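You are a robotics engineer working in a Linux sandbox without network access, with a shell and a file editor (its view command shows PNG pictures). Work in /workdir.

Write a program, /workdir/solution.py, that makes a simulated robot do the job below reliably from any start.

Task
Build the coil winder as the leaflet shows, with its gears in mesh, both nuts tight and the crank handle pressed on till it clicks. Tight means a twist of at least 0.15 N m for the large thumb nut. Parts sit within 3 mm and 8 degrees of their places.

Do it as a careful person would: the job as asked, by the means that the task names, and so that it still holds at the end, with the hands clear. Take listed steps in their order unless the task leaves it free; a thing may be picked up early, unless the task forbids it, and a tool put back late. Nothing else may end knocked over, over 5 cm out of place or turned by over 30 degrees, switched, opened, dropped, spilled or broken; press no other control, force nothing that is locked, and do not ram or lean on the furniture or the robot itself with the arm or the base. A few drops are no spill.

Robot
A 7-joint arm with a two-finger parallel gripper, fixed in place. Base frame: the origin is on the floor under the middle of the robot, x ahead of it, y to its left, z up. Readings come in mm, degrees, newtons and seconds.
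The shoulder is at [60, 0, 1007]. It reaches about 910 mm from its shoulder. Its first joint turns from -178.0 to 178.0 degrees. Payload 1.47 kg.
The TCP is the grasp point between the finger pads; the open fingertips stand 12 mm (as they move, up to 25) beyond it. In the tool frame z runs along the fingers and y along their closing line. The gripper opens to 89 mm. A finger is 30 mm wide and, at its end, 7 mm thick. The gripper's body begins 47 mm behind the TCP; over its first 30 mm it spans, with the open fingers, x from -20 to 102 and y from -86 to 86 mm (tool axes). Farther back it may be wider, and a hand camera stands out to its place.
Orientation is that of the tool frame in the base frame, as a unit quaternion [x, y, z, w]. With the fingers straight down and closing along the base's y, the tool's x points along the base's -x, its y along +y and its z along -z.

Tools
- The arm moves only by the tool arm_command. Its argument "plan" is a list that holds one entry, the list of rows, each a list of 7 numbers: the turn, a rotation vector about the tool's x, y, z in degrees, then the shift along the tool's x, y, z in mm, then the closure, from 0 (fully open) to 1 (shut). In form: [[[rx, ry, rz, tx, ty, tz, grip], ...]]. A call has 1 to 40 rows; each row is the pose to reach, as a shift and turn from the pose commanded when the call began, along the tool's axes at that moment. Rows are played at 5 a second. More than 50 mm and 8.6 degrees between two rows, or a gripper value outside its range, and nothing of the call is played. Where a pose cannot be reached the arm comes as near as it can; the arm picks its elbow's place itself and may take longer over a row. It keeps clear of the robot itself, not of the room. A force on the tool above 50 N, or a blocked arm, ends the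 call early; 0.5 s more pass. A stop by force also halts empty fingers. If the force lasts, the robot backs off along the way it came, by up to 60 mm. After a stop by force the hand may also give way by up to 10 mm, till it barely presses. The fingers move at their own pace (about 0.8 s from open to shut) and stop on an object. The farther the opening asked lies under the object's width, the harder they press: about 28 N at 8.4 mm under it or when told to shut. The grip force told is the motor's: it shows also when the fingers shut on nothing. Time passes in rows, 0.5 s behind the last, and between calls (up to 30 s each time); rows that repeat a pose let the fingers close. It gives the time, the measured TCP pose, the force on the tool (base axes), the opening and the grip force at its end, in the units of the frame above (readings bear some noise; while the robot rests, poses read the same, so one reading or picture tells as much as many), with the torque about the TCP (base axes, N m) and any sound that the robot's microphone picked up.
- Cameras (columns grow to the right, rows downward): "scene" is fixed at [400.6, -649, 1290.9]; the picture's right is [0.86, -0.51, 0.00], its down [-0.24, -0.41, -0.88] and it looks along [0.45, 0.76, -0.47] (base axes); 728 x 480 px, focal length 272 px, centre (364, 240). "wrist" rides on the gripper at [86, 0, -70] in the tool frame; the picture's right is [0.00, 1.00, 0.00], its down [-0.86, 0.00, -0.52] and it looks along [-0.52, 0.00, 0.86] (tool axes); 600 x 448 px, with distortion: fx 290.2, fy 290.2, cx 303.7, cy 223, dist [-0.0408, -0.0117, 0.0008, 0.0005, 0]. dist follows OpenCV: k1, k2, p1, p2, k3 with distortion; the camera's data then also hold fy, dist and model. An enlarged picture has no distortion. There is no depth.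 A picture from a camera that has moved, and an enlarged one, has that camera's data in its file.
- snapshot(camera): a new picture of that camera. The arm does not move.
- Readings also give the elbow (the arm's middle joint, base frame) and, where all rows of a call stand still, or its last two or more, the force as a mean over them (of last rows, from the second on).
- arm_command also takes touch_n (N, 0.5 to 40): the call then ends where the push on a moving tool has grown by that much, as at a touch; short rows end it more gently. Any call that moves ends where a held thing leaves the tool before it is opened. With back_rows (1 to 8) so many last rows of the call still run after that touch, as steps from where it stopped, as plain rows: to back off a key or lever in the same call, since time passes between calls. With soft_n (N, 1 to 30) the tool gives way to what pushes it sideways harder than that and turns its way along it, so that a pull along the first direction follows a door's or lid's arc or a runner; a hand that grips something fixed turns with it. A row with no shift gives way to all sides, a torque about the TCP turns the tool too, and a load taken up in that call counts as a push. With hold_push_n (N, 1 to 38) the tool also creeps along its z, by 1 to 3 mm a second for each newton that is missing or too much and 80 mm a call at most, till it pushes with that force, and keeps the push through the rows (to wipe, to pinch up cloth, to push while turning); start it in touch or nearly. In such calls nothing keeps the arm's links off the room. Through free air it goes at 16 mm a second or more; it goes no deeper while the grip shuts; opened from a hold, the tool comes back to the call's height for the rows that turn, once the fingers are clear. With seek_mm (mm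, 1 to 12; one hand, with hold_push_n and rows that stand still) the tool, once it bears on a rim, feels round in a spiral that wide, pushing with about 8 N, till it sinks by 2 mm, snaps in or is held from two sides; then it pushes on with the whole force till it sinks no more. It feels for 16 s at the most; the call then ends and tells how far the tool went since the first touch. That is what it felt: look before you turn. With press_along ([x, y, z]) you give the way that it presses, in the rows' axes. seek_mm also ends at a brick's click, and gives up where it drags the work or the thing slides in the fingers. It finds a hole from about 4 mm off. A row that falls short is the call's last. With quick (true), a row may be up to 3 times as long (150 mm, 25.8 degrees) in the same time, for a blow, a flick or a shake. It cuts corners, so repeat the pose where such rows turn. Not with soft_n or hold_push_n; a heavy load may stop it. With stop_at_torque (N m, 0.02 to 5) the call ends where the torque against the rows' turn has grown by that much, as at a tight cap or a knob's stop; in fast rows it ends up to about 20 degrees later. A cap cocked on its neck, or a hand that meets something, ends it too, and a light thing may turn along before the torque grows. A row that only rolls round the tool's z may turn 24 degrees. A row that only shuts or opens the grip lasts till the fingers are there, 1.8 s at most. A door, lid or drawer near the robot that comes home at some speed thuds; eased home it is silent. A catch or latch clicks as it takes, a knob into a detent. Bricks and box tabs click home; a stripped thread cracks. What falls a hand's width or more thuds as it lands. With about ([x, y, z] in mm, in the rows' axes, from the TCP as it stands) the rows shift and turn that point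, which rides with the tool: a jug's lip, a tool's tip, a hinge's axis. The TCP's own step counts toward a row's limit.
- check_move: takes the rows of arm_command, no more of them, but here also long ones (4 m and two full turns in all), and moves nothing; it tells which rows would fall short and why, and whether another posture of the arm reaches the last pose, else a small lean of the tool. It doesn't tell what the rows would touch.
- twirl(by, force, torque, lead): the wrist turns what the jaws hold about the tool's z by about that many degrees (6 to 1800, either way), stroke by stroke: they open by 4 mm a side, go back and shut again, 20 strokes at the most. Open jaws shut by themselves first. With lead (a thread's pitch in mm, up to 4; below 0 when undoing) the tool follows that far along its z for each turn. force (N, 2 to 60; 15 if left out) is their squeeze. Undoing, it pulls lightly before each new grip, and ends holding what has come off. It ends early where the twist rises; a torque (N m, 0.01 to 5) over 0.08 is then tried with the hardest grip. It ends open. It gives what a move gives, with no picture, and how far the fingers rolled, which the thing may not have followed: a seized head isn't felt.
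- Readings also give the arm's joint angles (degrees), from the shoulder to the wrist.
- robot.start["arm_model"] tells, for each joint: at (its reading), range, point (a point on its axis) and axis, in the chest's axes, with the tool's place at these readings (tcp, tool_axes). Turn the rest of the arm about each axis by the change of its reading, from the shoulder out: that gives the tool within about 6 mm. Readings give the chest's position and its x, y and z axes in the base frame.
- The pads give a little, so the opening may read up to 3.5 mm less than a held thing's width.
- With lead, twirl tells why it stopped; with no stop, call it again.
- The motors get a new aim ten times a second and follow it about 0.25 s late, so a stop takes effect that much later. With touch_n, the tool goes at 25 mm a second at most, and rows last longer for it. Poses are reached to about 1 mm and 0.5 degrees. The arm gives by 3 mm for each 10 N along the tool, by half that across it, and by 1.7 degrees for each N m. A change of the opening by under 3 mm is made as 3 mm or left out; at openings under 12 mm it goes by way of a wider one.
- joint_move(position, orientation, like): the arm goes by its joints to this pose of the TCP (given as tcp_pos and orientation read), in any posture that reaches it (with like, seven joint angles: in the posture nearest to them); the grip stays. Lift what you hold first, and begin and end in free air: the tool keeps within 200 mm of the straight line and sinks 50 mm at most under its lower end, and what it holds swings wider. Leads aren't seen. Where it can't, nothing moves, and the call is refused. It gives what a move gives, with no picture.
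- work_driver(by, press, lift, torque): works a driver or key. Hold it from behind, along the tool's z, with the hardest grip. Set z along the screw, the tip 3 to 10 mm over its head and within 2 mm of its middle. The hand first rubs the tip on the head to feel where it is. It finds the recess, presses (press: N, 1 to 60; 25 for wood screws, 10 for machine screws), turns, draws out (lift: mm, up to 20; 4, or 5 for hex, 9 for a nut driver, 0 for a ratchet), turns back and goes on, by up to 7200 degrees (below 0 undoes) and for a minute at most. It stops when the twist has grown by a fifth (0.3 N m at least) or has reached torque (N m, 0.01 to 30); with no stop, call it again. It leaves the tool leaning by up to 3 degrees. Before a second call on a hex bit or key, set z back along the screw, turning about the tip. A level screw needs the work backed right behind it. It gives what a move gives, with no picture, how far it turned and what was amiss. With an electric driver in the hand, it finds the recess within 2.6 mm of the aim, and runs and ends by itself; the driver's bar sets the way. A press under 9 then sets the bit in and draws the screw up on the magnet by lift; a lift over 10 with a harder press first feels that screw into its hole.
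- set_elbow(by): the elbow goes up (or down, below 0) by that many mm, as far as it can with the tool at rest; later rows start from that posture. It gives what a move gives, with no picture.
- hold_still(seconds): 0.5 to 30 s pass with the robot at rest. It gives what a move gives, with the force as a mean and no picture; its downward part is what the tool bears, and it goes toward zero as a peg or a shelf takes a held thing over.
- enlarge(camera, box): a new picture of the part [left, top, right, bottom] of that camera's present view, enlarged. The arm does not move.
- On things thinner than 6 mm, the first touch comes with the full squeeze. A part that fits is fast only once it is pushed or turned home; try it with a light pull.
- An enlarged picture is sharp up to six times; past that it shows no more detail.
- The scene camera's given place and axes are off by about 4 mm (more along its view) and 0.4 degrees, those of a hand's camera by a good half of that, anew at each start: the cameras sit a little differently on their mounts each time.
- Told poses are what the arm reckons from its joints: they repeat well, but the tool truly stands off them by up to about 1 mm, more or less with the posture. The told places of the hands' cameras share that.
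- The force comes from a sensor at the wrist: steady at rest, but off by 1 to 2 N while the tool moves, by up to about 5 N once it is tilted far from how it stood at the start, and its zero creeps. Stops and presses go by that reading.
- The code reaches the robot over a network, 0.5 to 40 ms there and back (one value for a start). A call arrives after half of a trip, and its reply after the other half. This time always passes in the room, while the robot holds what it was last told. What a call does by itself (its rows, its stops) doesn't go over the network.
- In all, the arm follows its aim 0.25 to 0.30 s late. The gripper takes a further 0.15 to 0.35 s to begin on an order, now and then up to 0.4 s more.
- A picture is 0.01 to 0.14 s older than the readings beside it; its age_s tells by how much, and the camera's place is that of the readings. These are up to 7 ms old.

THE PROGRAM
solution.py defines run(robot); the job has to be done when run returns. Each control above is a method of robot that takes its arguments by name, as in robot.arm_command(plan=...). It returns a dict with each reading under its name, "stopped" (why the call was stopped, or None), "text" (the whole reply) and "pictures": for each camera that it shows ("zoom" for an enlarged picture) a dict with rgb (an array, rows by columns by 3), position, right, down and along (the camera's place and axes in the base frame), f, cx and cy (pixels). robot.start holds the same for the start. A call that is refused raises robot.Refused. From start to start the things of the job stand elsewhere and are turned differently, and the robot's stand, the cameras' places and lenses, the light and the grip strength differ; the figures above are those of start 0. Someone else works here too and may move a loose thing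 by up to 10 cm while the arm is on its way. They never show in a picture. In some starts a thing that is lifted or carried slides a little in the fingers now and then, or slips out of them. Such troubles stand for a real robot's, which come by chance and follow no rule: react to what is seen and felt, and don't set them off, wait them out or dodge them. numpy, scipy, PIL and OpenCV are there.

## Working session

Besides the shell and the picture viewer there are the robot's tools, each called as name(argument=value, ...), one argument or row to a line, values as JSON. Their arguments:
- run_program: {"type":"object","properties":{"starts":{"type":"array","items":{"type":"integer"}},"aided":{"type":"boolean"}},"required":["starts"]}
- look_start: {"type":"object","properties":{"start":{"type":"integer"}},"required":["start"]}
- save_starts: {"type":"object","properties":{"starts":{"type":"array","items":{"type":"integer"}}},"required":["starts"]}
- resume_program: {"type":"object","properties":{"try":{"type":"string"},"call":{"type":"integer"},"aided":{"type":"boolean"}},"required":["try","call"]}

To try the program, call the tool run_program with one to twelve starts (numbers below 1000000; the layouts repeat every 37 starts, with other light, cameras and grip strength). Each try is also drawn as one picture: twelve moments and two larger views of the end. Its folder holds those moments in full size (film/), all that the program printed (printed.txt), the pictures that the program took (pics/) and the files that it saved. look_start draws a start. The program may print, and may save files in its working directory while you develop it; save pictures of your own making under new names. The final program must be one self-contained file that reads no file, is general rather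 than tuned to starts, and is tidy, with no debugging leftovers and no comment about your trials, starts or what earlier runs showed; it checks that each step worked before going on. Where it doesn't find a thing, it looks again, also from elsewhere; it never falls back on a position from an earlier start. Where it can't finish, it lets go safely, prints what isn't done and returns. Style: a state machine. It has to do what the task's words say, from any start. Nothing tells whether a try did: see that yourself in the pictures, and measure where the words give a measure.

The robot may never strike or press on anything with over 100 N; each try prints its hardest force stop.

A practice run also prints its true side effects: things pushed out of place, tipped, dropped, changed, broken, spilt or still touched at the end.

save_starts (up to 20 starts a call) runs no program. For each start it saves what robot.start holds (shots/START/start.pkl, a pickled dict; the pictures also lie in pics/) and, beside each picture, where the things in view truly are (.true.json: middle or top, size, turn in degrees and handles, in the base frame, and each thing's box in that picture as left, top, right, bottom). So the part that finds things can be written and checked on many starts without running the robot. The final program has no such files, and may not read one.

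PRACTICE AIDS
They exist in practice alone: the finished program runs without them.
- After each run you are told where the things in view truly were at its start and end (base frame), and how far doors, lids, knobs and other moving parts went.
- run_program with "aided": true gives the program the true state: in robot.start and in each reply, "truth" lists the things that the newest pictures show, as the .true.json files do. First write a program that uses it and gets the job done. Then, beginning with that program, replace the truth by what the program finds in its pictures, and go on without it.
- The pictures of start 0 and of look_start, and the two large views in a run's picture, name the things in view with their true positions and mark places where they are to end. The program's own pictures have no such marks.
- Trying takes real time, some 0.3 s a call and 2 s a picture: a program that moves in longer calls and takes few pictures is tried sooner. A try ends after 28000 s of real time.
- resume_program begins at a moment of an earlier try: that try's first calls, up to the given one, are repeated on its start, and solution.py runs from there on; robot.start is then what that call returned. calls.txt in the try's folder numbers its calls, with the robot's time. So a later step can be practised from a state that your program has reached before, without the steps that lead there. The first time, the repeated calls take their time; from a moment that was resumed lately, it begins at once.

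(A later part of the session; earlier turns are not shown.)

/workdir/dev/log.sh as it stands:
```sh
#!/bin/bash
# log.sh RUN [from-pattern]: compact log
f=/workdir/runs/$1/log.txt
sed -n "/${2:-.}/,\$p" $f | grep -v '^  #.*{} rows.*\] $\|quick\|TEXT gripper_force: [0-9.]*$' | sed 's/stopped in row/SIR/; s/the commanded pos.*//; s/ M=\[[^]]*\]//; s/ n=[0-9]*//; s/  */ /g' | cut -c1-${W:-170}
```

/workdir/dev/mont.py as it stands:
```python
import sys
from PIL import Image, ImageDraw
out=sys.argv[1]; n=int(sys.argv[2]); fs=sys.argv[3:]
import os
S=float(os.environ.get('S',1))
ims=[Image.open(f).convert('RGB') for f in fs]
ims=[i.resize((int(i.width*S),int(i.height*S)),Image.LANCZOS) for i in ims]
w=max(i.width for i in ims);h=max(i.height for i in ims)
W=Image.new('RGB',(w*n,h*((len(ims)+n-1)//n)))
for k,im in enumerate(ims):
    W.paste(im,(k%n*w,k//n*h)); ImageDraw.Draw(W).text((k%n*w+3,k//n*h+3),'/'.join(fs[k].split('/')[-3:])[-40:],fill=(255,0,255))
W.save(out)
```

run_program(
  starts=[9,10,11,12,13,14,15,16,17,18,19,0],
  aided=true,
)

```text
start 9: the program ran to its end; ended at 314 s after 203 calls; force stops 0; side effects: none; picture: runs/024_start9/film.png
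truly, at the start (base frame, mm): winder base middle [506.0, 324.0, 755.0], turned -49.0 degrees; orange crank gear middle [306.0, 233.0, 752.0], turned -76.0 degrees; teal double gear middle [300.0, 424.0, 741.0], turned 134.0 degrees; purple riser middle [379.0, 281.0, 736.0], turned -36.0 degrees; yellow spindle gear middle [218.0, 464.0, 746.0], turned -176.0 degrees; walnut top plate middle [724.0, 161.0, 745.0], turned -52.0 degrees; white pillar middle [270.0, 506.0, 743.0], turned -113.0 degrees; white pillar middle [172.0, 368.0, 743.0], turned -37.0 degrees; red hand wheel middle [572.0, 133.0, 743.0], turned -85.0 degrees; blue bobbin middle [649.0, 70.0, 746.0], turned -102.0 degrees; large thumb nut middle [455.0, 44.0, 737.0], turned 22.0 degrees; large thumb nut middle [384.0, 201.0, 737.0], turned 102.0 degrees; black crank handle middle [745.0, -2.0, 739.0], turned 22.0 degrees; plate rest middle [724.0, 161.0, 736.0], turned -52.0 degrees
truly, at the end (base frame, mm): winder base middle [506.0, 324.0, 755.0], turned -49.0 degrees; orange crank gear middle [480.0, 353.0, 766.0], turned -168.0 degrees; teal double gear middle [505.0, 324.0, 754.0], turned 34.0 degrees; yellow spindle gear middle [531.0, 296.0, 772.0], turned 76.0 degrees; walnut top plate middle [724.0, 161.0, 745.0], turned -52.0 degrees; white pillar middle [447.0, 390.0, 755.0], turned -43.0 degrees; white pillar middle [563.0, 259.0, 755.0], turned -115.0 degrees; red hand wheel middle [572.0, 133.0, 743.0], turned -85.0 degrees; blue bobbin middle [649.0, 70.0, 746.0], turned -102.0 degrees; large thumb nut middle [455.0, 44.0, 737.0], turned 22.0 degrees; large thumb nut middle [384.0, 201.0, 737.0], turned 102.0 degrees; black crank handle middle [745.0, -2.0, 739.0], turned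 22.0 degrees; plate rest middle [724.0, 161.0, 736.0], turned -52.0 degrees; turntable leaflet middle [818.0, 273.0, 863.0], turned 135.0 degrees
setback: there is no way to take the plate
setback: there is no way to take the plate
setback: there is no way to take the plate
setback: there is no way to take the plate
setback: there is no way to take the plate
setback: there is no way to take the plate
setback: there is no way to take the plate
setback: there is no way to take the plate
not done: the top plate; the nut at the orange end; the nut at the yellow end; the wheel on the orange gear; the bobbin on the yellow gear; the handle on the wheel

start 10: the program ran to its end; ended at 848 s after 466 calls; force stops 0; side effects: none; picture: runs/024_start10/film.png
truly, at the start (base frame, mm): winder base middle [431.0, 348.0, 755.0], turned -36.0 degrees; orange crank gear middle [208.0, 394.0, 752.0], turned 29.0 degrees; teal double gear middle [235.0, 589.0, 741.0], turned 120.0 degrees; purple riser middle [471.0, 433.0, 736.0], turned 95.0 degrees; yellow spindle gear middle [92.0, 526.0, 746.0], turned -98.0 degrees; walnut top plate middle [670.0, 201.0, 745.0], turned -40.0 degrees; white pillar middle [167.0, 477.0, 743.0], turned 80.0 degrees; white pillar middle [257.0, 470.0, 743.0], turned -134.0 degrees; red hand wheel middle [455.0, 150.0, 743.0], turned 109.0 degrees; blue bobbin middle [623.0, 119.0, 746.0], turned -44.0 degrees; large thumb nut middle [329.0, 292.0, 737.0], turned 171.0 degrees; large thumb nut middle [528.0, 72.0, 737.0], turned -6.0 degrees; black crank handle middle [571.0, 211.0, 739.0], turned -86.0 degrees; plate rest middle [670.0, 201.0, 736.0], turned -40.0 degrees; nylon standoff middle [725.0, -131.0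, 736.0], turned -45.0 degrees; red fuse middle [784.0, -22.0, 747.0], turned -45.0 degrees
truly, at the end (base frame, mm): winder base middle [430.0, 348.0, 755.0], turned -36.0 degrees; orange crank gear middle [399.0, 370.0, 766.0], turned 24.0 degrees; teal double gear middle [430.0, 348.0, 754.0], turned -21.0 degrees; yellow spindle gear middle [462.0, 325.0, 772.0], turned -154.0 degrees; walnut top plate middle [430.0, 347.0, 771.0], turned -36.0 degrees; red hand wheel middle [400.0, 370.0, 789.0], turned 144.0 degrees; blue bobbin middle [462.0, 325.0, 792.0], turned -36.0 degrees; large thumb nut middle [359.0, 400.0, 780.0], turned -5.0 degrees; large thumb nut middle [501.0, 296.0, 780.0], turned 151.0 degrees; black crank handle middle [384.0, 382.0, 802.0], turned -29.0 degrees; winder leaflet middle [448.0, 661.0, 863.0], turned -46.0 degrees

start 11: the program ran to its end; ended at 846 s after 472 calls; force stops 0; side effects: none; picture: runs/024_start11/film.png
truly, at the start (base frame, mm): winder base middle [415.0, 447.0, 755.0], turned -55.0 degrees; orange crank gear middle [177.0, 493.0, 752.0], turned 169.0 degrees; teal double gear middle [283.0, 387.0, 741.0], turned 14.0 degrees; purple riser middle [258.0, 583.0, 736.0], turned 115.0 degrees; yellow spindle gear middle [545.0, 343.0, 746.0], turned 138.0 degrees; walnut top plate middle [734.0, 195.0, 745.0], turned -56.0 degrees; white pillar middle [519.0, 300.0, 743.0], turned 72.0 degrees; white pillar middle [287.0, 650.0, 743.0], turned -91.0 degrees; red hand wheel middle [546.0, 152.0, 743.0], turned 111.0 degrees; blue bobbin middle [668.0, 27.0, 746.0], turned -171.0 degrees; large thumb nut middle [576.0, 250.0, 737.0], turned 70.0 degrees; large thumb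 nut middle [734.0, 84.0, 737.0], turned 68.0 degrees; black crank handle middle [448.0, 230.0, 739.0], turned 42.0 degrees; winder leaflet middle [515.0, 643.0, 863.0], turned -45.0 degrees
truly, at the end (base frame, mm): winder base middle [415.0, 446.0, 755.0], turned -55.0 degrees; orange crank gear middle [393.0, 478.0, 766.0], turned 122.0 degrees; teal double gear middle [415.0, 446.0, 754.0], turned 68.0 degrees; yellow spindle gear middle [437.0, 415.0, 772.0], turned -107.0 degrees; walnut top plate middle [415.0, 447.0, 771.0], turned 125.0 degrees; red hand wheel middle [393.0, 478.0, 789.0], turned 122.0 degrees; blue bobbin middle [437.0, 415.0, 792.0], turned -47.0 degrees; large thumb nut middle [364.0, 518.0, 780.0], turned -177.0 degrees; large thumb nut middle [465.0, 374.0, 780.0], turned -119.0 degrees; black crank handle middle [382.0, 495.0, 802.0], turned 69.0 degrees; winder leaflet middle [515.0, 643.0, 863.0], turned -45.0 degrees

start 12: the program ran to its end; ended at 971 s after 604 calls; force stops 0; side effects: none; picture: runs/024_start12/film.png
truly, at the start (base frame, mm): winder base middle [535.0, 256.0, 755.0], turned 47.0 degrees; orange crank gear middle [587.0, 518.0, 752.0], turned -165.0 degrees; teal double gear middle [483.0, 471.0, 741.0], turned 175.0 degrees; purple riser middle [586.0, 441.0, 736.0], turned 30.0 degrees; yellow spindle gear middle [558.0, 647.0, 746.0], turned 23.0 degrees; walnut top plate middle [620.0, 1.0, 745.0], turned -85.0 degrees; white pillar middle [373.0, 137.0, 743.0], turned -11.0 degrees; white pillar middle [501.0, 531.0, 743.0], turned -9.0 degrees; red hand wheel middle [407.0, -37.0, 743.0], turned 179.0 degrees; blue bobbin middle [389.0, 54.0, 746.0], turned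 135.0 degrees; large thumb nut middle [551.0, 32.0, 737.0], turned -28.0 degrees; large thumb nut middle [489.0, 78.0, 737.0], turned -147.0 degrees; black crank handle middle [508.0, -56.0, 739.0], turned -135.0 degrees; winder leaflet middle [768.0, 491.0, 863.0], turned -91.0 degrees
truly, at the end (base frame, mm): winder base middle [534.0, 255.0, 755.0], turned 48.0 degrees; orange crank gear middle [508.0, 227.0, 766.0], turned 169.0 degrees; teal double gear middle [534.0, 256.0, 754.0], turned 176.0 degrees; yellow spindle gear middle [560.0, 284.0, 772.0], turned 66.0 degrees; walnut top plate middle [534.0, 256.0, 771.0], turned -132.0 degrees; red hand wheel middle [507.0, 227.0, 789.0], turned -69.0 degrees; blue bobbin middle [559.0, 284.0, 792.0], turned -174.0 degrees; large thumb nut middle [593.0, 320.0, 780.0], turned 147.0 degrees; large thumb nut middle [474.0, 190.0, 780.0], turned 12.0 degrees; black crank handle middle [515.0, 209.0, 802.0], turned 158.0 degrees; plate rest middle [620.0, 1.0, 736.0], turned -85.0 degrees; turntable leaflet middle [771.0, 65.0, 863.0], turned 90.0 degrees
setback: the base is not seen where it was

start 13: the program ran to its end; ended at 1010 s after 595 calls; force stops 0; side effects: none; picture: runs/024_start13/film.png
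truly, at the start (base frame, mm): winder base middle [628.0, 270.0, 755.0], turned 100.0 degrees; orange crank gear middle [468.0, 242.0, 752.0], turned 10.0 degrees; teal double gear middle [537.0, 459.0, 741.0], turned -85.0 degrees; purple riser middle [681.0, 447.0, 736.0], turned -63.0 degrees; yellow spindle gear middle [443.0, 499.0, 746.0], turned -173.0 degrees; walnut top plate middle [664.0, -43.0, 745.0], turned -94.0 degrees; white pillar middle [515.0, 316.0, 743.0], turned 31.0 degrees; white pillar middle [504.0, 178.0, 743.0], turned 15.0 degrees; red hand wheel middle [513.0, 94.0, 743.0], turned -33.0 degrees; blue bobbin middle [483.0, 12.0, 746.0], turned 166.0 degrees; large thumb nut middle [549.0, -2.0, 737.0], turned 85.0 degrees; large thumb nut middle [560.0, -154.0, 737.0], turned -101.0 degrees; black crank handle middle [435.0, -132.0, 739.0], turned 167.0 degrees
truly, at the end (base frame, mm): winder base middle [627.0, 269.0, 755.0], turned 100.0 degrees; orange crank gear middle [634.0, 232.0, 766.0], turned 40.0 degrees; teal double gear middle [627.0, 269.0, 754.0], turned -39.0 degrees; walnut top plate middle [628.0, 269.0, 771.0], turned -79.0 degrees; red hand wheel middle [634.0, 231.0, 789.0], turned -80.0 degrees; blue bobbin middle [554.0, 253.0, 746.0], turned -178.0 degrees; large thumb nut middle [643.0, 183.0, 780.0], turned -140.0 degrees; black crank handle middle [435.0, -132.0, 739.0], turned 167.0 degrees; plate rest middle [664.0, -43.0, 736.0], turned -94.0 degrees
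setback: the riser is no longer there
setback: the arm stopped on its way: stopped in row 7: the held thing left the tool; the c
setback: the base is not seen where it was
setback: the base is not seen where it was
setback: the base is not seen where it was
setback: the base is not seen where it was
setback: the base is not seen where it was
setback: the base is not seen where it was
setback: the yellow gear is not seen in its place
setback: the base is not seen where it was
not done: the bobbin on the yellow gear; the handle on the wheel

start 14: the program ran to its end; ended at 377 s after 251 calls; force stops 0; side effects: none; picture: runs/024_start14/film.png
truly, at the start (base frame, mm): winder base middle [695.0, 281.0, 755.0], turned -96.0 degrees; orange crank gear middle [597.0, 454.0, 752.0], turned -127.0 degrees; teal double gear middle [548.0, 630.0, 741.0], turned 36.0 degrees; purple riser middle [527.0, 354.0, 736.0], turned 39.0 degrees; yellow spindle gear middle [653.0, 596.0, 746.0], turned -4.0 degrees; walnut top plate middle [717.0, 45.0, 745.0], turned -94.0 degrees; white pillar middle [510.0, 160.0, 743.0], turned 159.0 degrees; white pillar middle [474.0, 425.0, 743.0], turned 101.0 degrees; red hand wheel middle [568.0, -17.0, 743.0], turned -32.0 degrees; blue bobbin middle [566.0, 122.0, 746.0], turned -162.0 degrees; large thumb nut middle [481.0, 281.0, 737.0], turned 123.0 degrees; large thumb nut middle [694.0, 456.0, 737.0], turned -72.0 degrees; black crank handle middle [453.0, 123.0, 739.0], turned -180.0 degrees
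truly, at the end (base frame, mm): winder base middle [690.0, 278.0, 755.0], turned -96.0 degrees; orange crank gear middle [694.0, 316.0, 766.0], turned -96.0 degrees; teal double gear middle [690.0, 278.0, 754.0], turned 22.0 degrees; yellow spindle gear middle [686.0, 240.0, 772.0], turned -23.0 degrees; walnut top plate middle [691.0, 278.0, 771.0], turned -96.0 degrees; white pillar middle [700.0, 366.0, 755.0], turned 162.0 degrees; white pillar middle [681.0, 191.0, 755.0], turned 134.0 degrees; red hand wheel middle [568.0, -17.0, 743.0], turned -32.0 degrees; blue bobbin middle [566.0, 122.0, 746.0], turned -162.0 degrees; large thumb nut middle [481.0, 281.0, 737.0], turned 123.0 degrees; black crank handle middle [453.0, 123.0, 739.0], turned -180.0 degrees; red fuse middle [639.0, -220.0, 747.0], turned -90.0 degrees; nylon standoff middle [520.0, -255.0, 736.0], turned -90.0 degrees; blue fuse middle [639.0, -260.0, 747.0], turned -90.0 degrees; stepper driver middle [691.0, -234.0, 749.0], turned -90.0 degrees; nylon standoff middle [520.0, -300.0, 736.0], turned -90.0 degrees
setback: the plate is not seen at its place
not done: the top plate; the nut at the orange end; the nut at the yellow end; the wheel on the orange gear; the bobbin on the yellow gear; the handle on the wheel

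start 15: the program ran to its end; ended at 995 s after 604 calls; force stops 0; side effects: none; picture: runs/024_start15/film.png
truly, at the start (base frame, mm): winder base middle [547.0, 370.0, 755.0], turned -130.0 degrees; orange crank gear middle [613.0, 548.0, 752.0], turned 112.0 degrees; teal double gear middle [603.0, 645.0, 741.0], turned -46.0 degrees; purple riser middle [375.0, 406.0, 736.0], turned 121.0 degrees; yellow spindle gear middle [384.0, 599.0, 746.0], turned -84.0 degrees; walnut top plate middle [582.0, 67.0, 745.0], turned -84.0 degrees; white pillar middle [459.0, 531.0, 743.0], turned -84.0 degrees; white pillar middle [491.0, 605.0, 743.0], turned -77.0 degrees; red hand wheel middle [392.0, -57.0, 743.0], turned -150.0 degrees; blue bobbin middle [446.0, 77.0, 746.0], turned -51.0 degrees; large thumb nut middle [396.0, 353.0, 737.0], turned -12.0 degrees; large thumb nut middle [445.0, 141.0, 737.0], turned -93.0 degrees; black crank handle middle [381.0, 28.0, 739.0], turned 7.0 degrees; plate rest middle [582.0, 67.0, 736.0], turned -84.0 degrees; red fuse middle [539.0, -170.0, 747.0], turned -90.0 degrees; nylon standoff middle [420.0, -205.0, 736.0], turned -90.0 degrees
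truly, at the end (base frame, mm): winder base middle [546.0, 368.0, 755.0], turned -130.0 degrees; orange crank gear middle [570.0, 398.0, 766.0], turned 52.0 degrees; teal double gear middle [546.0, 368.0, 754.0], turned -100.0 degrees; yellow spindle gear middle [521.0, 339.0, 772.0], turned -49.0 degrees; walnut top plate middle [546.0, 369.0, 771.0], turned -130.0 degrees; red hand wheel middle [570.0, 397.0, 789.0], turned 52.0 degrees; blue bobbin middle [522.0, 339.0, 792.0], turned 11.0 degrees; large thumb nut middle [602.0, 436.0, 780.0], turned 109.0 degrees; large thumb nut middle [490.0, 301.0, 780.0], turned 117.0 degrees; black crank handle middle [582.0, 413.0, 802.0], turned -45.0 degrees; plate rest middle [582.0, 67.0, 736.0], turned -84.0 degrees
setback: the handle is not felt on its pin

start 16: the program ran to its end; ended at 907 s after 521 calls; force stops 0; side effects: none; picture: runs/024_start16/film.png
truly, at the start (base frame, mm): winder base middle [612.0, 288.0, 755.0], turned -98.0 degrees; orange crank gear middle [448.0, 574.0, 752.0], turned 155.0 degrees; teal double gear middle [640.0, 572.0, 741.0], turned 88.0 degrees; purple riser middle [441.0, 218.0, 736.0], turned 149.0 degrees; yellow spindle gear middle [470.0, 472.0, 746.0], turned -43.0 degrees; walnut top plate middle [629.0, -50.0, 745.0], turned -91.0 degrees; white pillar middle [644.0, 124.0, 743.0], turned 27.0 degrees; white pillar middle [449.0, 423.0, 743.0], turned -32.0 degrees; red hand wheel middle [549.0, 67.0, 743.0], turned -112.0 degrees; blue bobbin middle [429.0, 10.0, 746.0], turned 136.0 degrees; large thumb nut middle [511.0, 284.0, 737.0], turned 159.0 degrees; large thumb nut middle [501.0, -29.0, 737.0], turned -178.0 degrees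; black crank handle middle [532.0, -126.0, 739.0], turned -134.0 degrees; plate rest middle [629.0, -50.0, 736.0], turned -91.0 degrees; turntable leaflet middle [821.0, 15.0, 863.0], turned 90.0 degrees
truly, at the end (base frame, mm): winder base middle [610.0, 285.0, 755.0], turned -99.0 degrees; orange crank gear middle [616.0, 323.0, 766.0], turned 139.0 degrees; teal double gear middle [610.0, 286.0, 754.0], turned 71.0 degrees; yellow spindle gear middle [604.0, 248.0, 772.0], turned -48.0 degrees; walnut top plate middle [610.0, 286.0, 771.0], turned 81.0 degrees; red hand wheel middle [616.0, 323.0, 789.0], turned 79.0 degrees; blue bobbin middle [604.0, 248.0, 792.0], turned -168.0 degrees; large thumb nut middle [625.0, 372.0, 780.0], turned -64.0 degrees; large thumb nut middle [596.0, 199.0, 780.0], turned -34.0 degrees; black crank handle middle [620.0, 343.0, 802.0], turned 27.0 degrees
setback: the riser is no longer there
setback: the arm stopped on its way: stopped in row 6: the held thing left the tool; the c
setback: the base is not seen where it was

start 17: the program ran to its end; ended at 385 s after 269 calls; force stops 0; side effects: none; picture: runs/024_start17/film.png
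truly, at the start (base frame, mm): winder base middle [547.0, 190.0, 755.0], turned 19.0 degrees; orange crank gear middle [503.0, 522.0, 752.0], turned -174.0 degrees; teal double gear middle [608.0, 599.0, 741.0], turned 178.0 degrees; purple riser middle [584.0, 365.0, 736.0], turned -143.0 degrees; yellow spindle gear middle [602.0, 492.0, 746.0], turned -38.0 degrees; walnut top plate middle [672.0, -42.0, 745.0], turned -82.0 degrees; white pillar middle [410.0, 411.0, 743.0], turned -79.0 degrees; white pillar middle [676.0, 321.0, 743.0], turned 139.0 degrees; red hand wheel middle [444.0, 349.0, 743.0], turned -78.0 degrees; blue bobbin middle [601.0, 34.0, 746.0], turned -91.0 degrees; large thumb nut middle [527.0, 9.0, 737.0], turned -154.0 degrees; large thumb nut middle [575.0, -21.0, 737.0], turned 20.0 degrees; black crank handle middle [536.0, 68.0, 739.0], turned 107.0 degrees
truly, at the end (base frame, mm): winder base middle [546.0, 189.0, 755.0], turned 20.0 degrees; orange crank gear middle [509.0, 177.0, 766.0], turned 138.0 degrees; teal double gear middle [545.0, 189.0, 754.0], turned -177.0 degrees; purple riser middle [582.0, 202.0, 750.0], turned -144.0 degrees; yellow spindle gear middle [582.0, 202.0, 772.0], turned -32.0 degrees; walnut top plate middle [672.0, -42.0, 745.0], turned -82.0 degrees; white pillar middle [629.0, 219.0, 755.0], turned -90.0 degrees; white pillar middle [463.0, 159.0, 755.0], turned -92.0 degrees; red hand wheel middle [444.0, 349.0, 743.0], turned -78.0 degrees; blue bobbin middle [601.0, 34.0, 746.0], turned -91.0 degrees; large thumb nut middle [527.0, 9.0, 737.0], turned -154.0 degrees; large thumb nut middle [575.0, -21.0, 737.0], turned 20.0 degrees; black crank handle middle [536.0, 68.0, 739.0], turned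 107.0 degrees; plate rest middle [672.0, -42.0, 736.0], turned -82.0 degrees; turntable leaflet middle [821.0, 15.0, 863.0], turned 90.0 degrees; red fuse middle [589.0, -270.0, 747.0], turned -90.0 degrees
setback: the yellow gear stops 11.3 mm over its seat
setback: the yellow gear stops 6.8 mm over its seat
setback: the yellow gear stops 12.5 mm over its seat
setback: there is no way to take the plate
setback: there is no way to take the plate
setback: there is no way to take the plate
setback: there is no way to take the plate
setback: there is no way to take the plate
setback: there is no way to take the plate
setback: there is no way to take the plate
setback: there is no way to take the plate
not done: the top plate; the nut at the orange end; the nut at the yellow end; the wheel on the orange gear; the bobbin on the yellow gear; the handle on the wheel

start 18: the program ran to its end; ended at 951 s after 545 calls; force stops 0; side effects: none; picture: runs/024_start18/film.png
truly, at the start (base frame, mm): winder base middle [494.0, 397.0, 755.0], turned -34.0 degrees; orange crank gear middle [250.0, 434.0, 752.0], turned -70.0 degrees; teal double gear middle [325.0, 643.0, 741.0], turned 177.0 degrees; purple riser middle [214.0, 491.0, 736.0], turned -165.0 degrees; yellow spindle gear middle [303.0, 541.0, 746.0], turned -155.0 degrees; walnut top plate middle [725.0, 291.0, 745.0], turned -42.0 degrees; white pillar middle [351.0, 458.0, 743.0], turned -143.0 degrees; white pillar middle [376.0, 527.0, 743.0], turned 169.0 degrees; red hand wheel middle [542.0, 168.0, 743.0], turned 91.0 degrees; blue bobbin middle [458.0, 259.0, 746.0], turned 10.0 degrees; large thumb nut middle [333.0, 406.0, 737.0], turned -51.0 degrees; large thumb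 nut middle [714.0, 84.0, 737.0], turned 137.0 degrees; black crank handle middle [710.0, 150.0, 739.0], turned 56.0 degrees; winder leaflet middle [500.0, 705.0, 863.0], turned -44.0 degrees; plate rest middle [725.0, 291.0, 736.0], turned -42.0 degrees
truly, at the end (base frame, mm): winder base middle [493.0, 394.0, 755.0], turned -34.0 degrees; orange crank gear middle [461.0, 416.0, 766.0], turned -96.0 degrees; teal double gear middle [493.0, 394.0, 754.0], turned 39.0 degrees; yellow spindle gear middle [525.0, 373.0, 772.0], turned 141.0 degrees; walnut top plate middle [493.0, 394.0, 771.0], turned -34.0 degrees; red hand wheel middle [461.0, 416.0, 789.0], turned 144.0 degrees; blue bobbin middle [525.0, 374.0, 792.0], turned -39.0 degrees; large thumb nut middle [419.0, 443.0, 780.0], turned 77.0 degrees; large thumb nut middle [566.0, 346.0, 780.0], turned -62.0 degrees; black crank handle middle [445.0, 427.0, 802.0], turned 177.0 degrees; winder leaflet middle [500.0, 705.0, 863.0], turned -44.0 degrees
setback: the pillar is no longer there

start 19: the program ran to its end; ended at 443 s after 244 calls; force stops 0; side effects: none; picture: runs/024_start19/film.png
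truly, at the start (base frame, mm): winder base middle [627.0, 260.0, 755.0], turned -83.0 degrees; orange crank gear middle [539.0, 553.0, 752.0], turned 90.0 degrees; teal double gear middle [551.0, 451.0, 741.0], turned 26.0 degrees; purple riser middle [593.0, 521.0, 736.0], turned 50.0 degrees; yellow spindle gear middle [436.0, 333.0, 746.0], turned -120.0 degrees; walnut top plate middle [657.0, 3.0, 745.0], turned -88.0 degrees; white pillar middle [528.0, 200.0, 743.0], turned 130.0 degrees; white pillar middle [429.0, 593.0, 743.0], turned -129.0 degrees; red hand wheel middle [489.0, 135.0, 743.0], turned 96.0 degrees; blue bobbin middle [426.0, 36.0, 746.0], turned 76.0 degrees; large thumb nut middle [584.0, -51.0, 737.0], turned -79.0 degrees; large thumb nut middle [523.0, 299.0, 737.0], turned -4.0 degrees; black crank handle middle [478.0, 216.0, 739.0], turned -101.0 degrees; nylon standoff middle [470.0, -305.0, 736.0], turned -90.0 degrees; red fuse middle [589.0, -270.0, 747.0], turned -90.0 degrees; nylon standoff middle [470.0, -350.0, 736.0], turned -90.0 degrees
truly, at the end (base frame, mm): winder base middle [626.0, 260.0, 755.0], turned -83.0 degrees; orange crank gear middle [622.0, 298.0, 766.0], turned 97.0 degrees; teal double gear middle [627.0, 260.0, 754.0], turned 67.0 degrees; purple riser middle [631.0, 221.0, 750.0], turned 78.0 degrees; yellow spindle gear middle [531.0, 160.0, 741.0], turned -77.0 degrees; walnut top plate middle [657.0, 3.0, 745.0], turned -88.0 degrees; white pillar middle [528.0, 200.0, 743.0], turned 130.0 degrees; white pillar middle [429.0, 593.0, 743.0], turned -129.0 degrees; red hand wheel middle [489.0, 135.0, 743.0], turned 96.0 degrees; blue bobbin middle [426.0, 36.0, 746.0], turned 76.0 degrees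; large thumb nut middle [584.0, -51.0, 737.0], turned -79.0 degrees; large thumb nut middle [523.0, 299.0, 737.0], turned -4.0 degrees; black crank handle middle [478.0, 216.0, 739.0], turned -101.0 degrees; plate rest middle [657.0, 3.0, 736.0], turned -88.0 degrees
setback: the arm stopped on its way: stopped in row 14: the held thing left the tool; the 
not done: the yellow gear on the riser; the pillar at the orange end; the pillar at the yellow end; the top plate; the nut at the orange end; the nut at the yellow end; the wheel on the orange gear; the bobbin on the yellow gear; the handle on the wheel

start 0: the program ran to its end; ended at 932 s after 549 calls; force stops 0; side effects: none; picture: runs/024_start0/film.png
truly, at the start (base frame, mm): winder base middle [541.0, 340.0, 755.0], turned -95.0 degrees; orange crank gear middle [422.0, 670.0, 752.0], turned 165.0 degrees; teal double gear middle [399.0, 553.0, 741.0], turned -129.0 degrees; purple riser middle [455.0, 275.0, 736.0], turned -110.0 degrees; yellow spindle gear middle [490.0, 525.0, 746.0], turned -139.0 degrees; walnut top plate middle [597.0, 82.0, 745.0], turned -97.0 degrees; white pillar middle [452.0, 204.0, 743.0], turned -170.0 degrees; red hand wheel middle [427.0, 393.0, 743.0], turned -80.0 degrees; blue bobbin middle [372.0, 97.0, 746.0], turned -13.0 degrees; large thumb nut middle [552.0, 492.0, 737.0], turned 25.0 degrees; large thumb nut middle [480.0, 30.0, 737.0], turned -6.0 degrees; black crank handle middle [495.0, 167.0, 739.0], turned -103.0 degrees
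truly, at the end (base frame, mm): winder base middle [541.0, 340.0, 755.0], turned -95.0 degrees; orange crank gear middle [544.0, 378.0, 766.0], turned 144.0 degrees; teal double gear middle [540.0, 340.0, 754.0], turned -105.0 degrees; yellow spindle gear middle [537.0, 302.0, 772.0], turned -105.0 degrees; walnut top plate middle [541.0, 340.0, 771.0], turned -95.0 degrees; red hand wheel middle [544.0, 378.0, 789.0], turned 84.0 degrees; blue bobbin middle [537.0, 302.0, 792.0], turned 75.0 degrees; large thumb nut middle [549.0, 427.0, 780.0], turned 87.0 degrees; large thumb nut middle [532.0, 252.0, 780.0], turned 147.0 degrees; black crank handle middle [516.0, 178.0, 739.0], turned 111.0 degrees; plate rest middle [597.0, 82.0, 736.0], turned -97.0 degrees; turntable leaflet middle [771.0, 115.0, 863.0], turned 90.0 degrees
setback: the base is not seen where it was
setback: there is no way to put down the handle as it is held
setback: there is no way to put down the handle as it is held
setback: there is no way to put down the handle as it is held
setback: there is no way to put down the handle as it is held
setback: there is no way to put down the handle as it is held
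setback: there is no way to put down the handle as it is held
setback: there is no way to put down the handle as it is held
setback: there is no way to put down the handle as it is held
not done: the handle on the wheel
```

```bash
cd /workdir; for r in 12 13 16 0; do echo "--- $r"; grep -n 'fit_outline\|SETBACK\|TRUTH' runs/024_start$r/log.txt | sed 's/ n=[0-9]*//; s/  */ /g' | awk '/SETBACK/||/TRUTH/{print substr($0,1,110); next} {printf "%s %s; ", $2, $4}'; echo; done | grep -v 'TRUTH.*tilt 0$' | cut -c1-400
```

```text
--- 12
fit009 q=1.00; fit017 q=0.90; fit026 q=0.99; fit046 q=0.75; fit055 q=1.00; fit063 q=0.99; fit071 q=1.00; fit079 q=0.45; 293:SETBACK the base is not seen where it was
fit098 q=0.97; fit107 q=0.57; fit124 q=1.00; 740: TRUTH red hand wheel [508.0, 227.0, 789.0] yaw -70.0 tilt 4

--- 13
61:SETBACK the riser is no longer there
fit023 q=0.89; fit038 q=0.85; fit049 q=0.86; fit058 q=1.00; fit066 q=0.70; 270:SETBACK the arm stopped on its way: stopped in row 7: the held thing left the tool; the commanded pose is 
fit076 q=1.00; fit084 q=1.00; fit097 q=0.63; fit105 q=1.00; fit121 q=0.48; 680:SETBACK the base is not seen where it was
fit122 q=0.79; fit124 q=0.48; 692:SETBACK the base is not seen where it was
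fit125 q=0.84; fit127 q=0.46; 704:SETBACK the base is not seen where it was
fit128 q=0.85; fit130 q=0.47; 716:SETBACK the base is not seen where it was
fit131 q=0.79; fit133 q=0.47; 728:SETBACK the base is not seen where it was
fit134 q=0.72; fit136 q=0.46; 740:SETBACK the base is not seen where it was
fit137 q=0.70; fit139 q=0.70; 754:SETBACK the yellow gear is not seen in its place
fit143 q=0.46; 761:SETBACK the base is not seen where it was

--- 16
63:SETBACK the riser is no longer there
512:SETBACK the arm stopped on its way: stopped in row 6: the held thing left the tool; the commanded pose is 
fit095 q=0.55; fit104 q=0.91; fit121 q=0.49; 621:SETBACK the base is not seen where it was
fit122 q=0.84; fit124 q=0.85; 
--- 0
fit009 q=0.87; fit017 q=0.79; fit026 q=0.71; fit036 q=0.89; fit049 q=0.84; fit057 q=0.96; fit065 q=1.00; fit073 q=1.00; fit081 q=1.00; fit089 q=0.53; 470:SETBACK the base is not seen where it was
fit090 q=0.85; fit092 q=0.55; fit101 q=0.57; 544: TRUTH black crank handle [528.0, 172.0, 738.0] yaw 54.0 tilt 88
675:SETBACK there is no way to put down the handle as it is held
679:SETBACK there is no way to put down the handle as it is held
683:SETBACK there is no way to put down the handle as it is held
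687:SETBACK there is no way to put down the handle as it is held
691:SETBACK there is no way to put down the handle as it is held
695:SETBACK there is no way to put down the handle as it is held
699:SETBACK there is no way to put down the handle as it is held
703:SETBACK there is no way to put down the handle as it is held
```

```bash
cd /workdir && S=0.8 python3 dev/mont.py /tmp/m.png 3 runs/024_start12/fit079*.jpg runs/024_start13/fit121*.jpg runs/024_start13/fit122*.jpg runs/024_start16/fit121*.jpg runs/024_start0/fit089*.jpg runs/024_start13/fit139*.jpg
```

```text
(no output)
```

View /tmp/m.png

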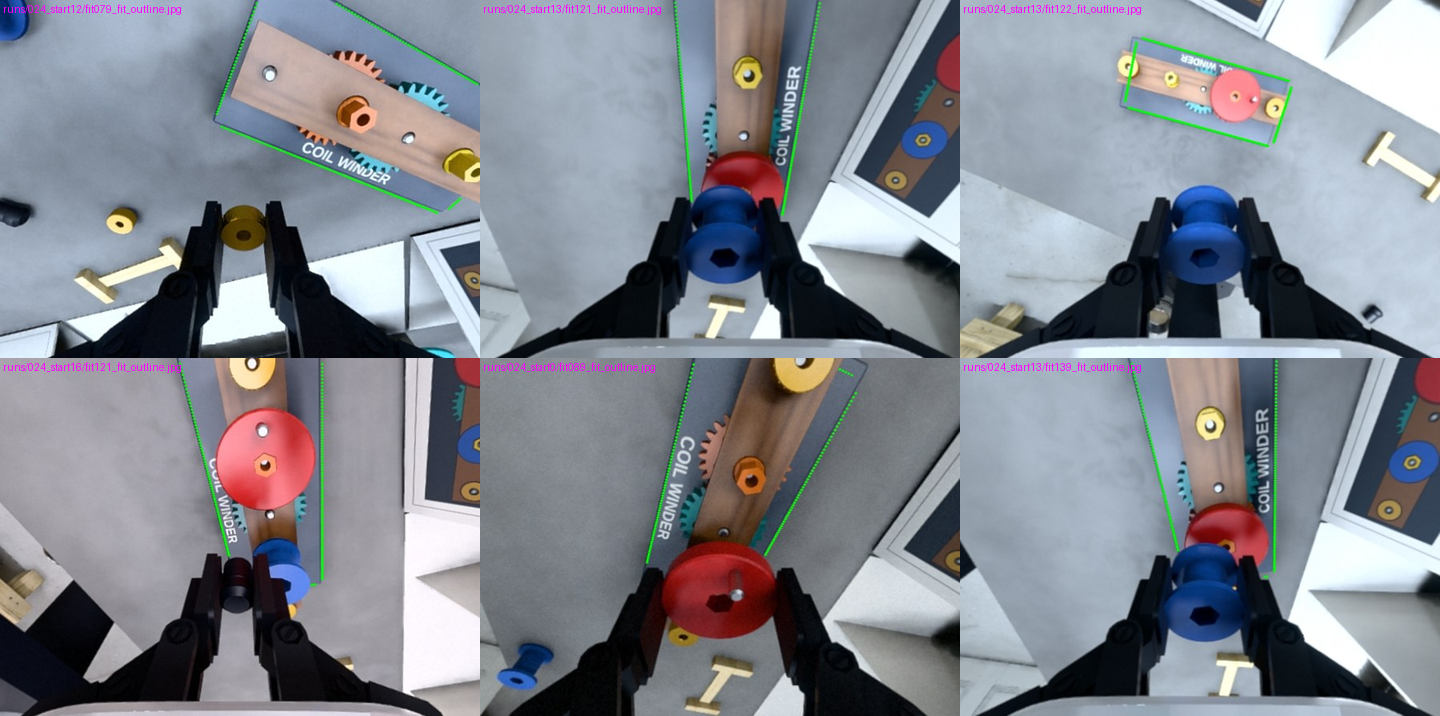

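```bash
cd /workdir && W=210 dev/log.sh 024_start14 '== call.*aim the top' | head -22; echo; W=200 dev/log.sh 024_start15 '== call.*insert the handle' | head -40
```

```text
== call 193 t=279.6 aim the top plate
 fit076 fit_held q=1.00 d=[-0.03 0.08 0.13 0.05 -0.15 0.05] at=[729.04 220.17 802.39] yaw=83.6 tilt=0.2
 fit077 fit_outline q=1.00 d=[ 0.83 1.51 -0. 0. -0. 0.01] at=[693.81 280.14 730.03] yaw=-96.5 tilt=0.0
 fit078 measure_pins q=0.99 d=[ 0.01 -0.14 0.02 0. 0. -0. ] at=[693.82 280.5 730.05] yaw=-96.5 tilt=0.0
 fit079 fit_held q=0.96 d=[-0. 0.03 0. 0.01 0.17 -0.01] at=[694.26 280.75 793.13] yaw=83.6 tilt=0.1
== call 204 t=285.7 insert the top plate
 #205 {'touch_n': 5} rows=16 t=289.0 p=[694.1, 279.8, 798.2] F=[-0.3, -0.6, -0.7] w=36.0 q=[15, 56, 14, 63, -9, 60, -57] SIR 14: the force on the tool changed by as much as was asked; the commanded po
 TEXT [None] gripper_force: 28.0
left 6.266886356198825
 fit080 fit_held q=0.89 d=[ 0.03 -0.01 -0.06 -0.07 -0.23 -0. ] at=[694.35 280.78 774.45] yaw=83.6 tilt=0.3
left 6.20991921213988
 TRUTH orange crank gear [694.0, 316.0, 766.0] yaw -96.0 tilt 0
 TRUTH purple riser [686.0, 240.0, 750.0] yaw 83.0 tilt 0
 TRUTH white pillar [700.0, 366.0, 755.0] yaw 162.0 tilt 0
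 TRUTH white pillar [681.0, 191.0, 755.0] yaw 134.0 tilt 0
 #208 {'hold_push_n': 10, 'seek_mm': 3} rows=2 t=306.6 p=[690.1, 276.2, 790.8] F=[-5.8, -4.5, 9.1] w=36.0 q=[14, 55, 14, 65, -9, 59, -57] 
left -1.1765989709083442
== call 208 t=306.6 release the top plate
== call 210 t=309.9 check the top plate
 fit081 check q=0.44 d=[-0.16 0.19 -0.56 -0. 0. 0.07] at=[690.66 282.49 767.49] yaw=83.6 tilt=0.0
SETBACK the plate is not seen at its place
== call 212 t=309.9 recover the top plate

== call 585 t=955.6 insert the handle on the wheel
 #586 {'touch_n': 5} rows=13 t=958.8 p=[584.5, 412.4, 819.7] F=[-0.4, -0.2, 3.9] w=17.7 q=[44, 48, -8, 71, 7, 61, -46] 
left 0.3743332103636021
== call 586 t=958.8 release the handle on the wheel
== call 588 t=962.1 press the handle on the wheel
 TRUTH red hand wheel [571.0, 398.0, 789.0] yaw 51.0 tilt 4
 #590 {'touch_n': 5} rows=17 t=968.5 p=[584.9, 413.6, 839.5] F=[0.3, 0.8, 4.4] w=0.0 q=[44, 47, -8, 70, 7, 63, -55] 
SETBACK the handle is not felt on its pin
== call 590 t=968.5 recover the handle on the wheel
== call 592 t=971.7 press the handle on the wheel
 #594 {'touch_n': 5} rows=17 t=977.3 p=[585.4, 413.0, 840.0] F=[-0.1, 0.3, 0.9] w=0.0 q=[43, 47, -8, 69, 7, 64, -55] SIR 17: the force on the tool changed by as much as was asked; the commanded po
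 TEXT [None] gripper_force: 22.3
press [1.2 1.1 4.6] [0.06 0.57 1.28]
press [1.3 1.8 7.9] [0.56 0.47 0.98]
press [ 0.4 1.6 10.9] [1.26 0.97 0.48]
 TEXT [snap] gripper_force: 22.6 | heard: snap
press [ 2.3 2.9 14.1] [0.76 0.77 0.28]
== call 600 t=987.1 check the handle on the wheel
 fit137 check q=0.99 d=[-0.04 -0.1 0.41 -0. 0. -0. ] at=[583. 412.23 787.97] yaw=50.4 tilt=0.0
== call 601 t=987.1 next_step the handle on the wheel
== call 601 t=987.1 retire 
```

```bash
cd /workdir && W=200 dev/log.sh 024_start17 '== call.*aim the yellow' | head -64 | grep -v 'TEXT\|fit_held'; grep -h 'TRUTH winder base' runs/024_start1[46]/log.txt
```

```text
== call 123 t=193.9 aim the yellow gear on the riser
 fit042 fit_outline q=0.99 d=[ 0.13 -0.15 -0. -0. 0. -0.01] at=[546.68 190.39 730.09] yaw=19.4 tilt=0.0
 fit043 measure_pins q=0.96 d=[-0.17 0.01 0.06 0. -0. 0. ] at=[546.51 189.39 730.16] yaw=19.4 tilt=0.0
 fit044 fit_turned q=1.00 d=[-0.15 -0.14 0.06 0. -0. 0.02] at=[546.35 189.25 743.22] yaw=2.1 tilt=0.0
== call 132 t=201.7 insert the yellow gear on the riser
 #133 {'touch_n': 5} rows=17 t=203.4 p=[581.3, 201.9, 814.1] F=[-0.1, 0.0, 0.3] w=15.7 q=[32, 24, -11, 115, 6, 33, 1] SIR 6: the force on the tool changed by as much as was asked; 
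left 19.48116772979995
left 19.449028145409557
 #135 {'hold_push_n': 10, 'seek_mm': 3} rows=2 t=206.2 p=[581.0, 201.4, 805.9] F=[0.4, -0.2, 0.7] w=15.7 q=[31, 24, -10, 117, 7, 30, 1] SIR 2: it sank and bears again, or is held from two sides; 
left 11.280025385872932
SETBACK the yellow gear stops 11.3 mm over its seat
== call 135 t=206.2 recover the yellow gear on the riser
== call 136 t=207.7 aim the yellow gear on the riser
 fit048 fit_outline q=0.61 d=[ 0.02 0.03 -0. -0. -0. 0. ] at=[546.52 190.42 730.16] yaw=19.4 tilt=0.0
 fit049 measure_pins q=0.93 d=[ 0.05 -0.11 0.05 0. -0. -0. ] at=[546.57 189.3 730.21] yaw=19.4 tilt=0.0
 fit050 fit_turned q=1.00 d=[-0.2 -0.11 -0.05 0. -0. 0. ] at=[546.37 189.2 743.15] yaw=2.1 tilt=0.0
== call 145 t=213.3 insert the yellow gear on the riser
 #146 {'touch_n': 5} rows=17 t=214.9 p=[579.8, 201.6, 813.5] F=[-0.4, -0.2, 0.6] w=15.7 q=[31, 22, -10, 120, 5, 27, 3] SIR 5: the force on the tool changed by as much as was asked; 
left 19.243212955059448
left 19.231552856792632
 #148 {'hold_push_n': 10, 'seek_mm': 3} rows=2 t=217.7 p=[578.6, 201.0, 801.0] F=[0.0, -0.1, 0.4] w=15.7 q=[31, 23, -9, 121, 5, 23, 2] SIR 2: it sank and bears again, or is held from two sides; 
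left 6.782035750754062
SETBACK the yellow gear stops 6.8 mm over its seat
== call 148 t=217.7 recover the yellow gear on the riser
== call 149 t=219.2 aim the yellow gear on the riser
 fit054 fit_outline q=0.59 d=[-0.21 -0.13 -0. -0. 0. 0.03] at=[545.37 190.17 730.21] yaw=19.5 tilt=0.0
 fit055 measure_pins q=0.88 d=[-0.19 0.22 0.02 0. -0. 0. ] at=[546.68 189.39 730.22] yaw=19.5 tilt=0.0
 fit056 fit_turned q=1.00 d=[-0.21 -0.1 -0.09 0. -0. -0.02] at=[546.47 189.29 743.13] yaw=2.1 tilt=0.0
== call 158 t=224.4 insert the yellow gear on the riser
 #159 {'touch_n': 5} rows=17 t=226.1 p=[579.4, 201.9, 813.5] F=[0.0, -0.1, 0.5] w=15.7 q=[31, 22, -9, 121, 4, 24, 4] SIR 6: the force on the tool changed by as much as was asked; 
left 19.4220954530673
left 19.47402654713153
 #161 {'hold_push_n': 10, 'seek_mm': 3} rows=2 t=229.7 p=[579.2, 201.4, 806.5] F=[0.6, 0.6, 0.9] w=15.7 q=[30, 22, -9, 122, 4, 22, 4] SIR 2: it sank and bears again, or is held from two sides; 
left 12.524147783778403
SETBACK the yellow gear stops 12.5 mm over its seat
== call 161 t=229.7 recover the yellow gear on the riser
== call 162 t=231.2 aim the yellow gear on the riser
 fit060 fit_outline q=0.89 d=[ 0.11 0.03 -0. -0. 0. -0.1 ] at=[546.79 190.42 730.22] yaw=19.9 tilt=0.0
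 fit061 measure_pins q=0.90 d=[-0.21 -0.04 -0. 0. -0. 0. ] at=[546.58 189.38 730.22] yaw=19.9 tilt=0.0
 fit062 fit_turned q=1.00 d=[-0.28 0.09 -0.07 0. -0. -0.38] at=[546.29 189.47 743.15] yaw=2.1 tilt=0.0
== call 171 t=237.3 insert the yellow gear on the riser
 #172 {'touch_n': 5} rows=17 t=239.1 p=[579.2, 198.1, 812.2] F=[-0.1, 0.0, 0.5] w=15.7 q=[16, 21, 4, 123, 18, 22, -42] SIR 6: the force on the tool changed by as much as was asked; 
left 18.901759478115537
left 18.833932929344655
 #174 {'hold_push_n': 10, 'seek_mm': 3} rows=2 t=242.4 p=[578.7, 198.4, 794.1] F=[0.0, 0.2, 1.7] w=15.7 q=[16, 24, 5, 123, 18, 19, -43] SIR 2: it sank and bears again, or is held from two sides; 
  TRUTH winder base [610.0, 285.0, 755.0] yaw -99.0 tilt 0
```

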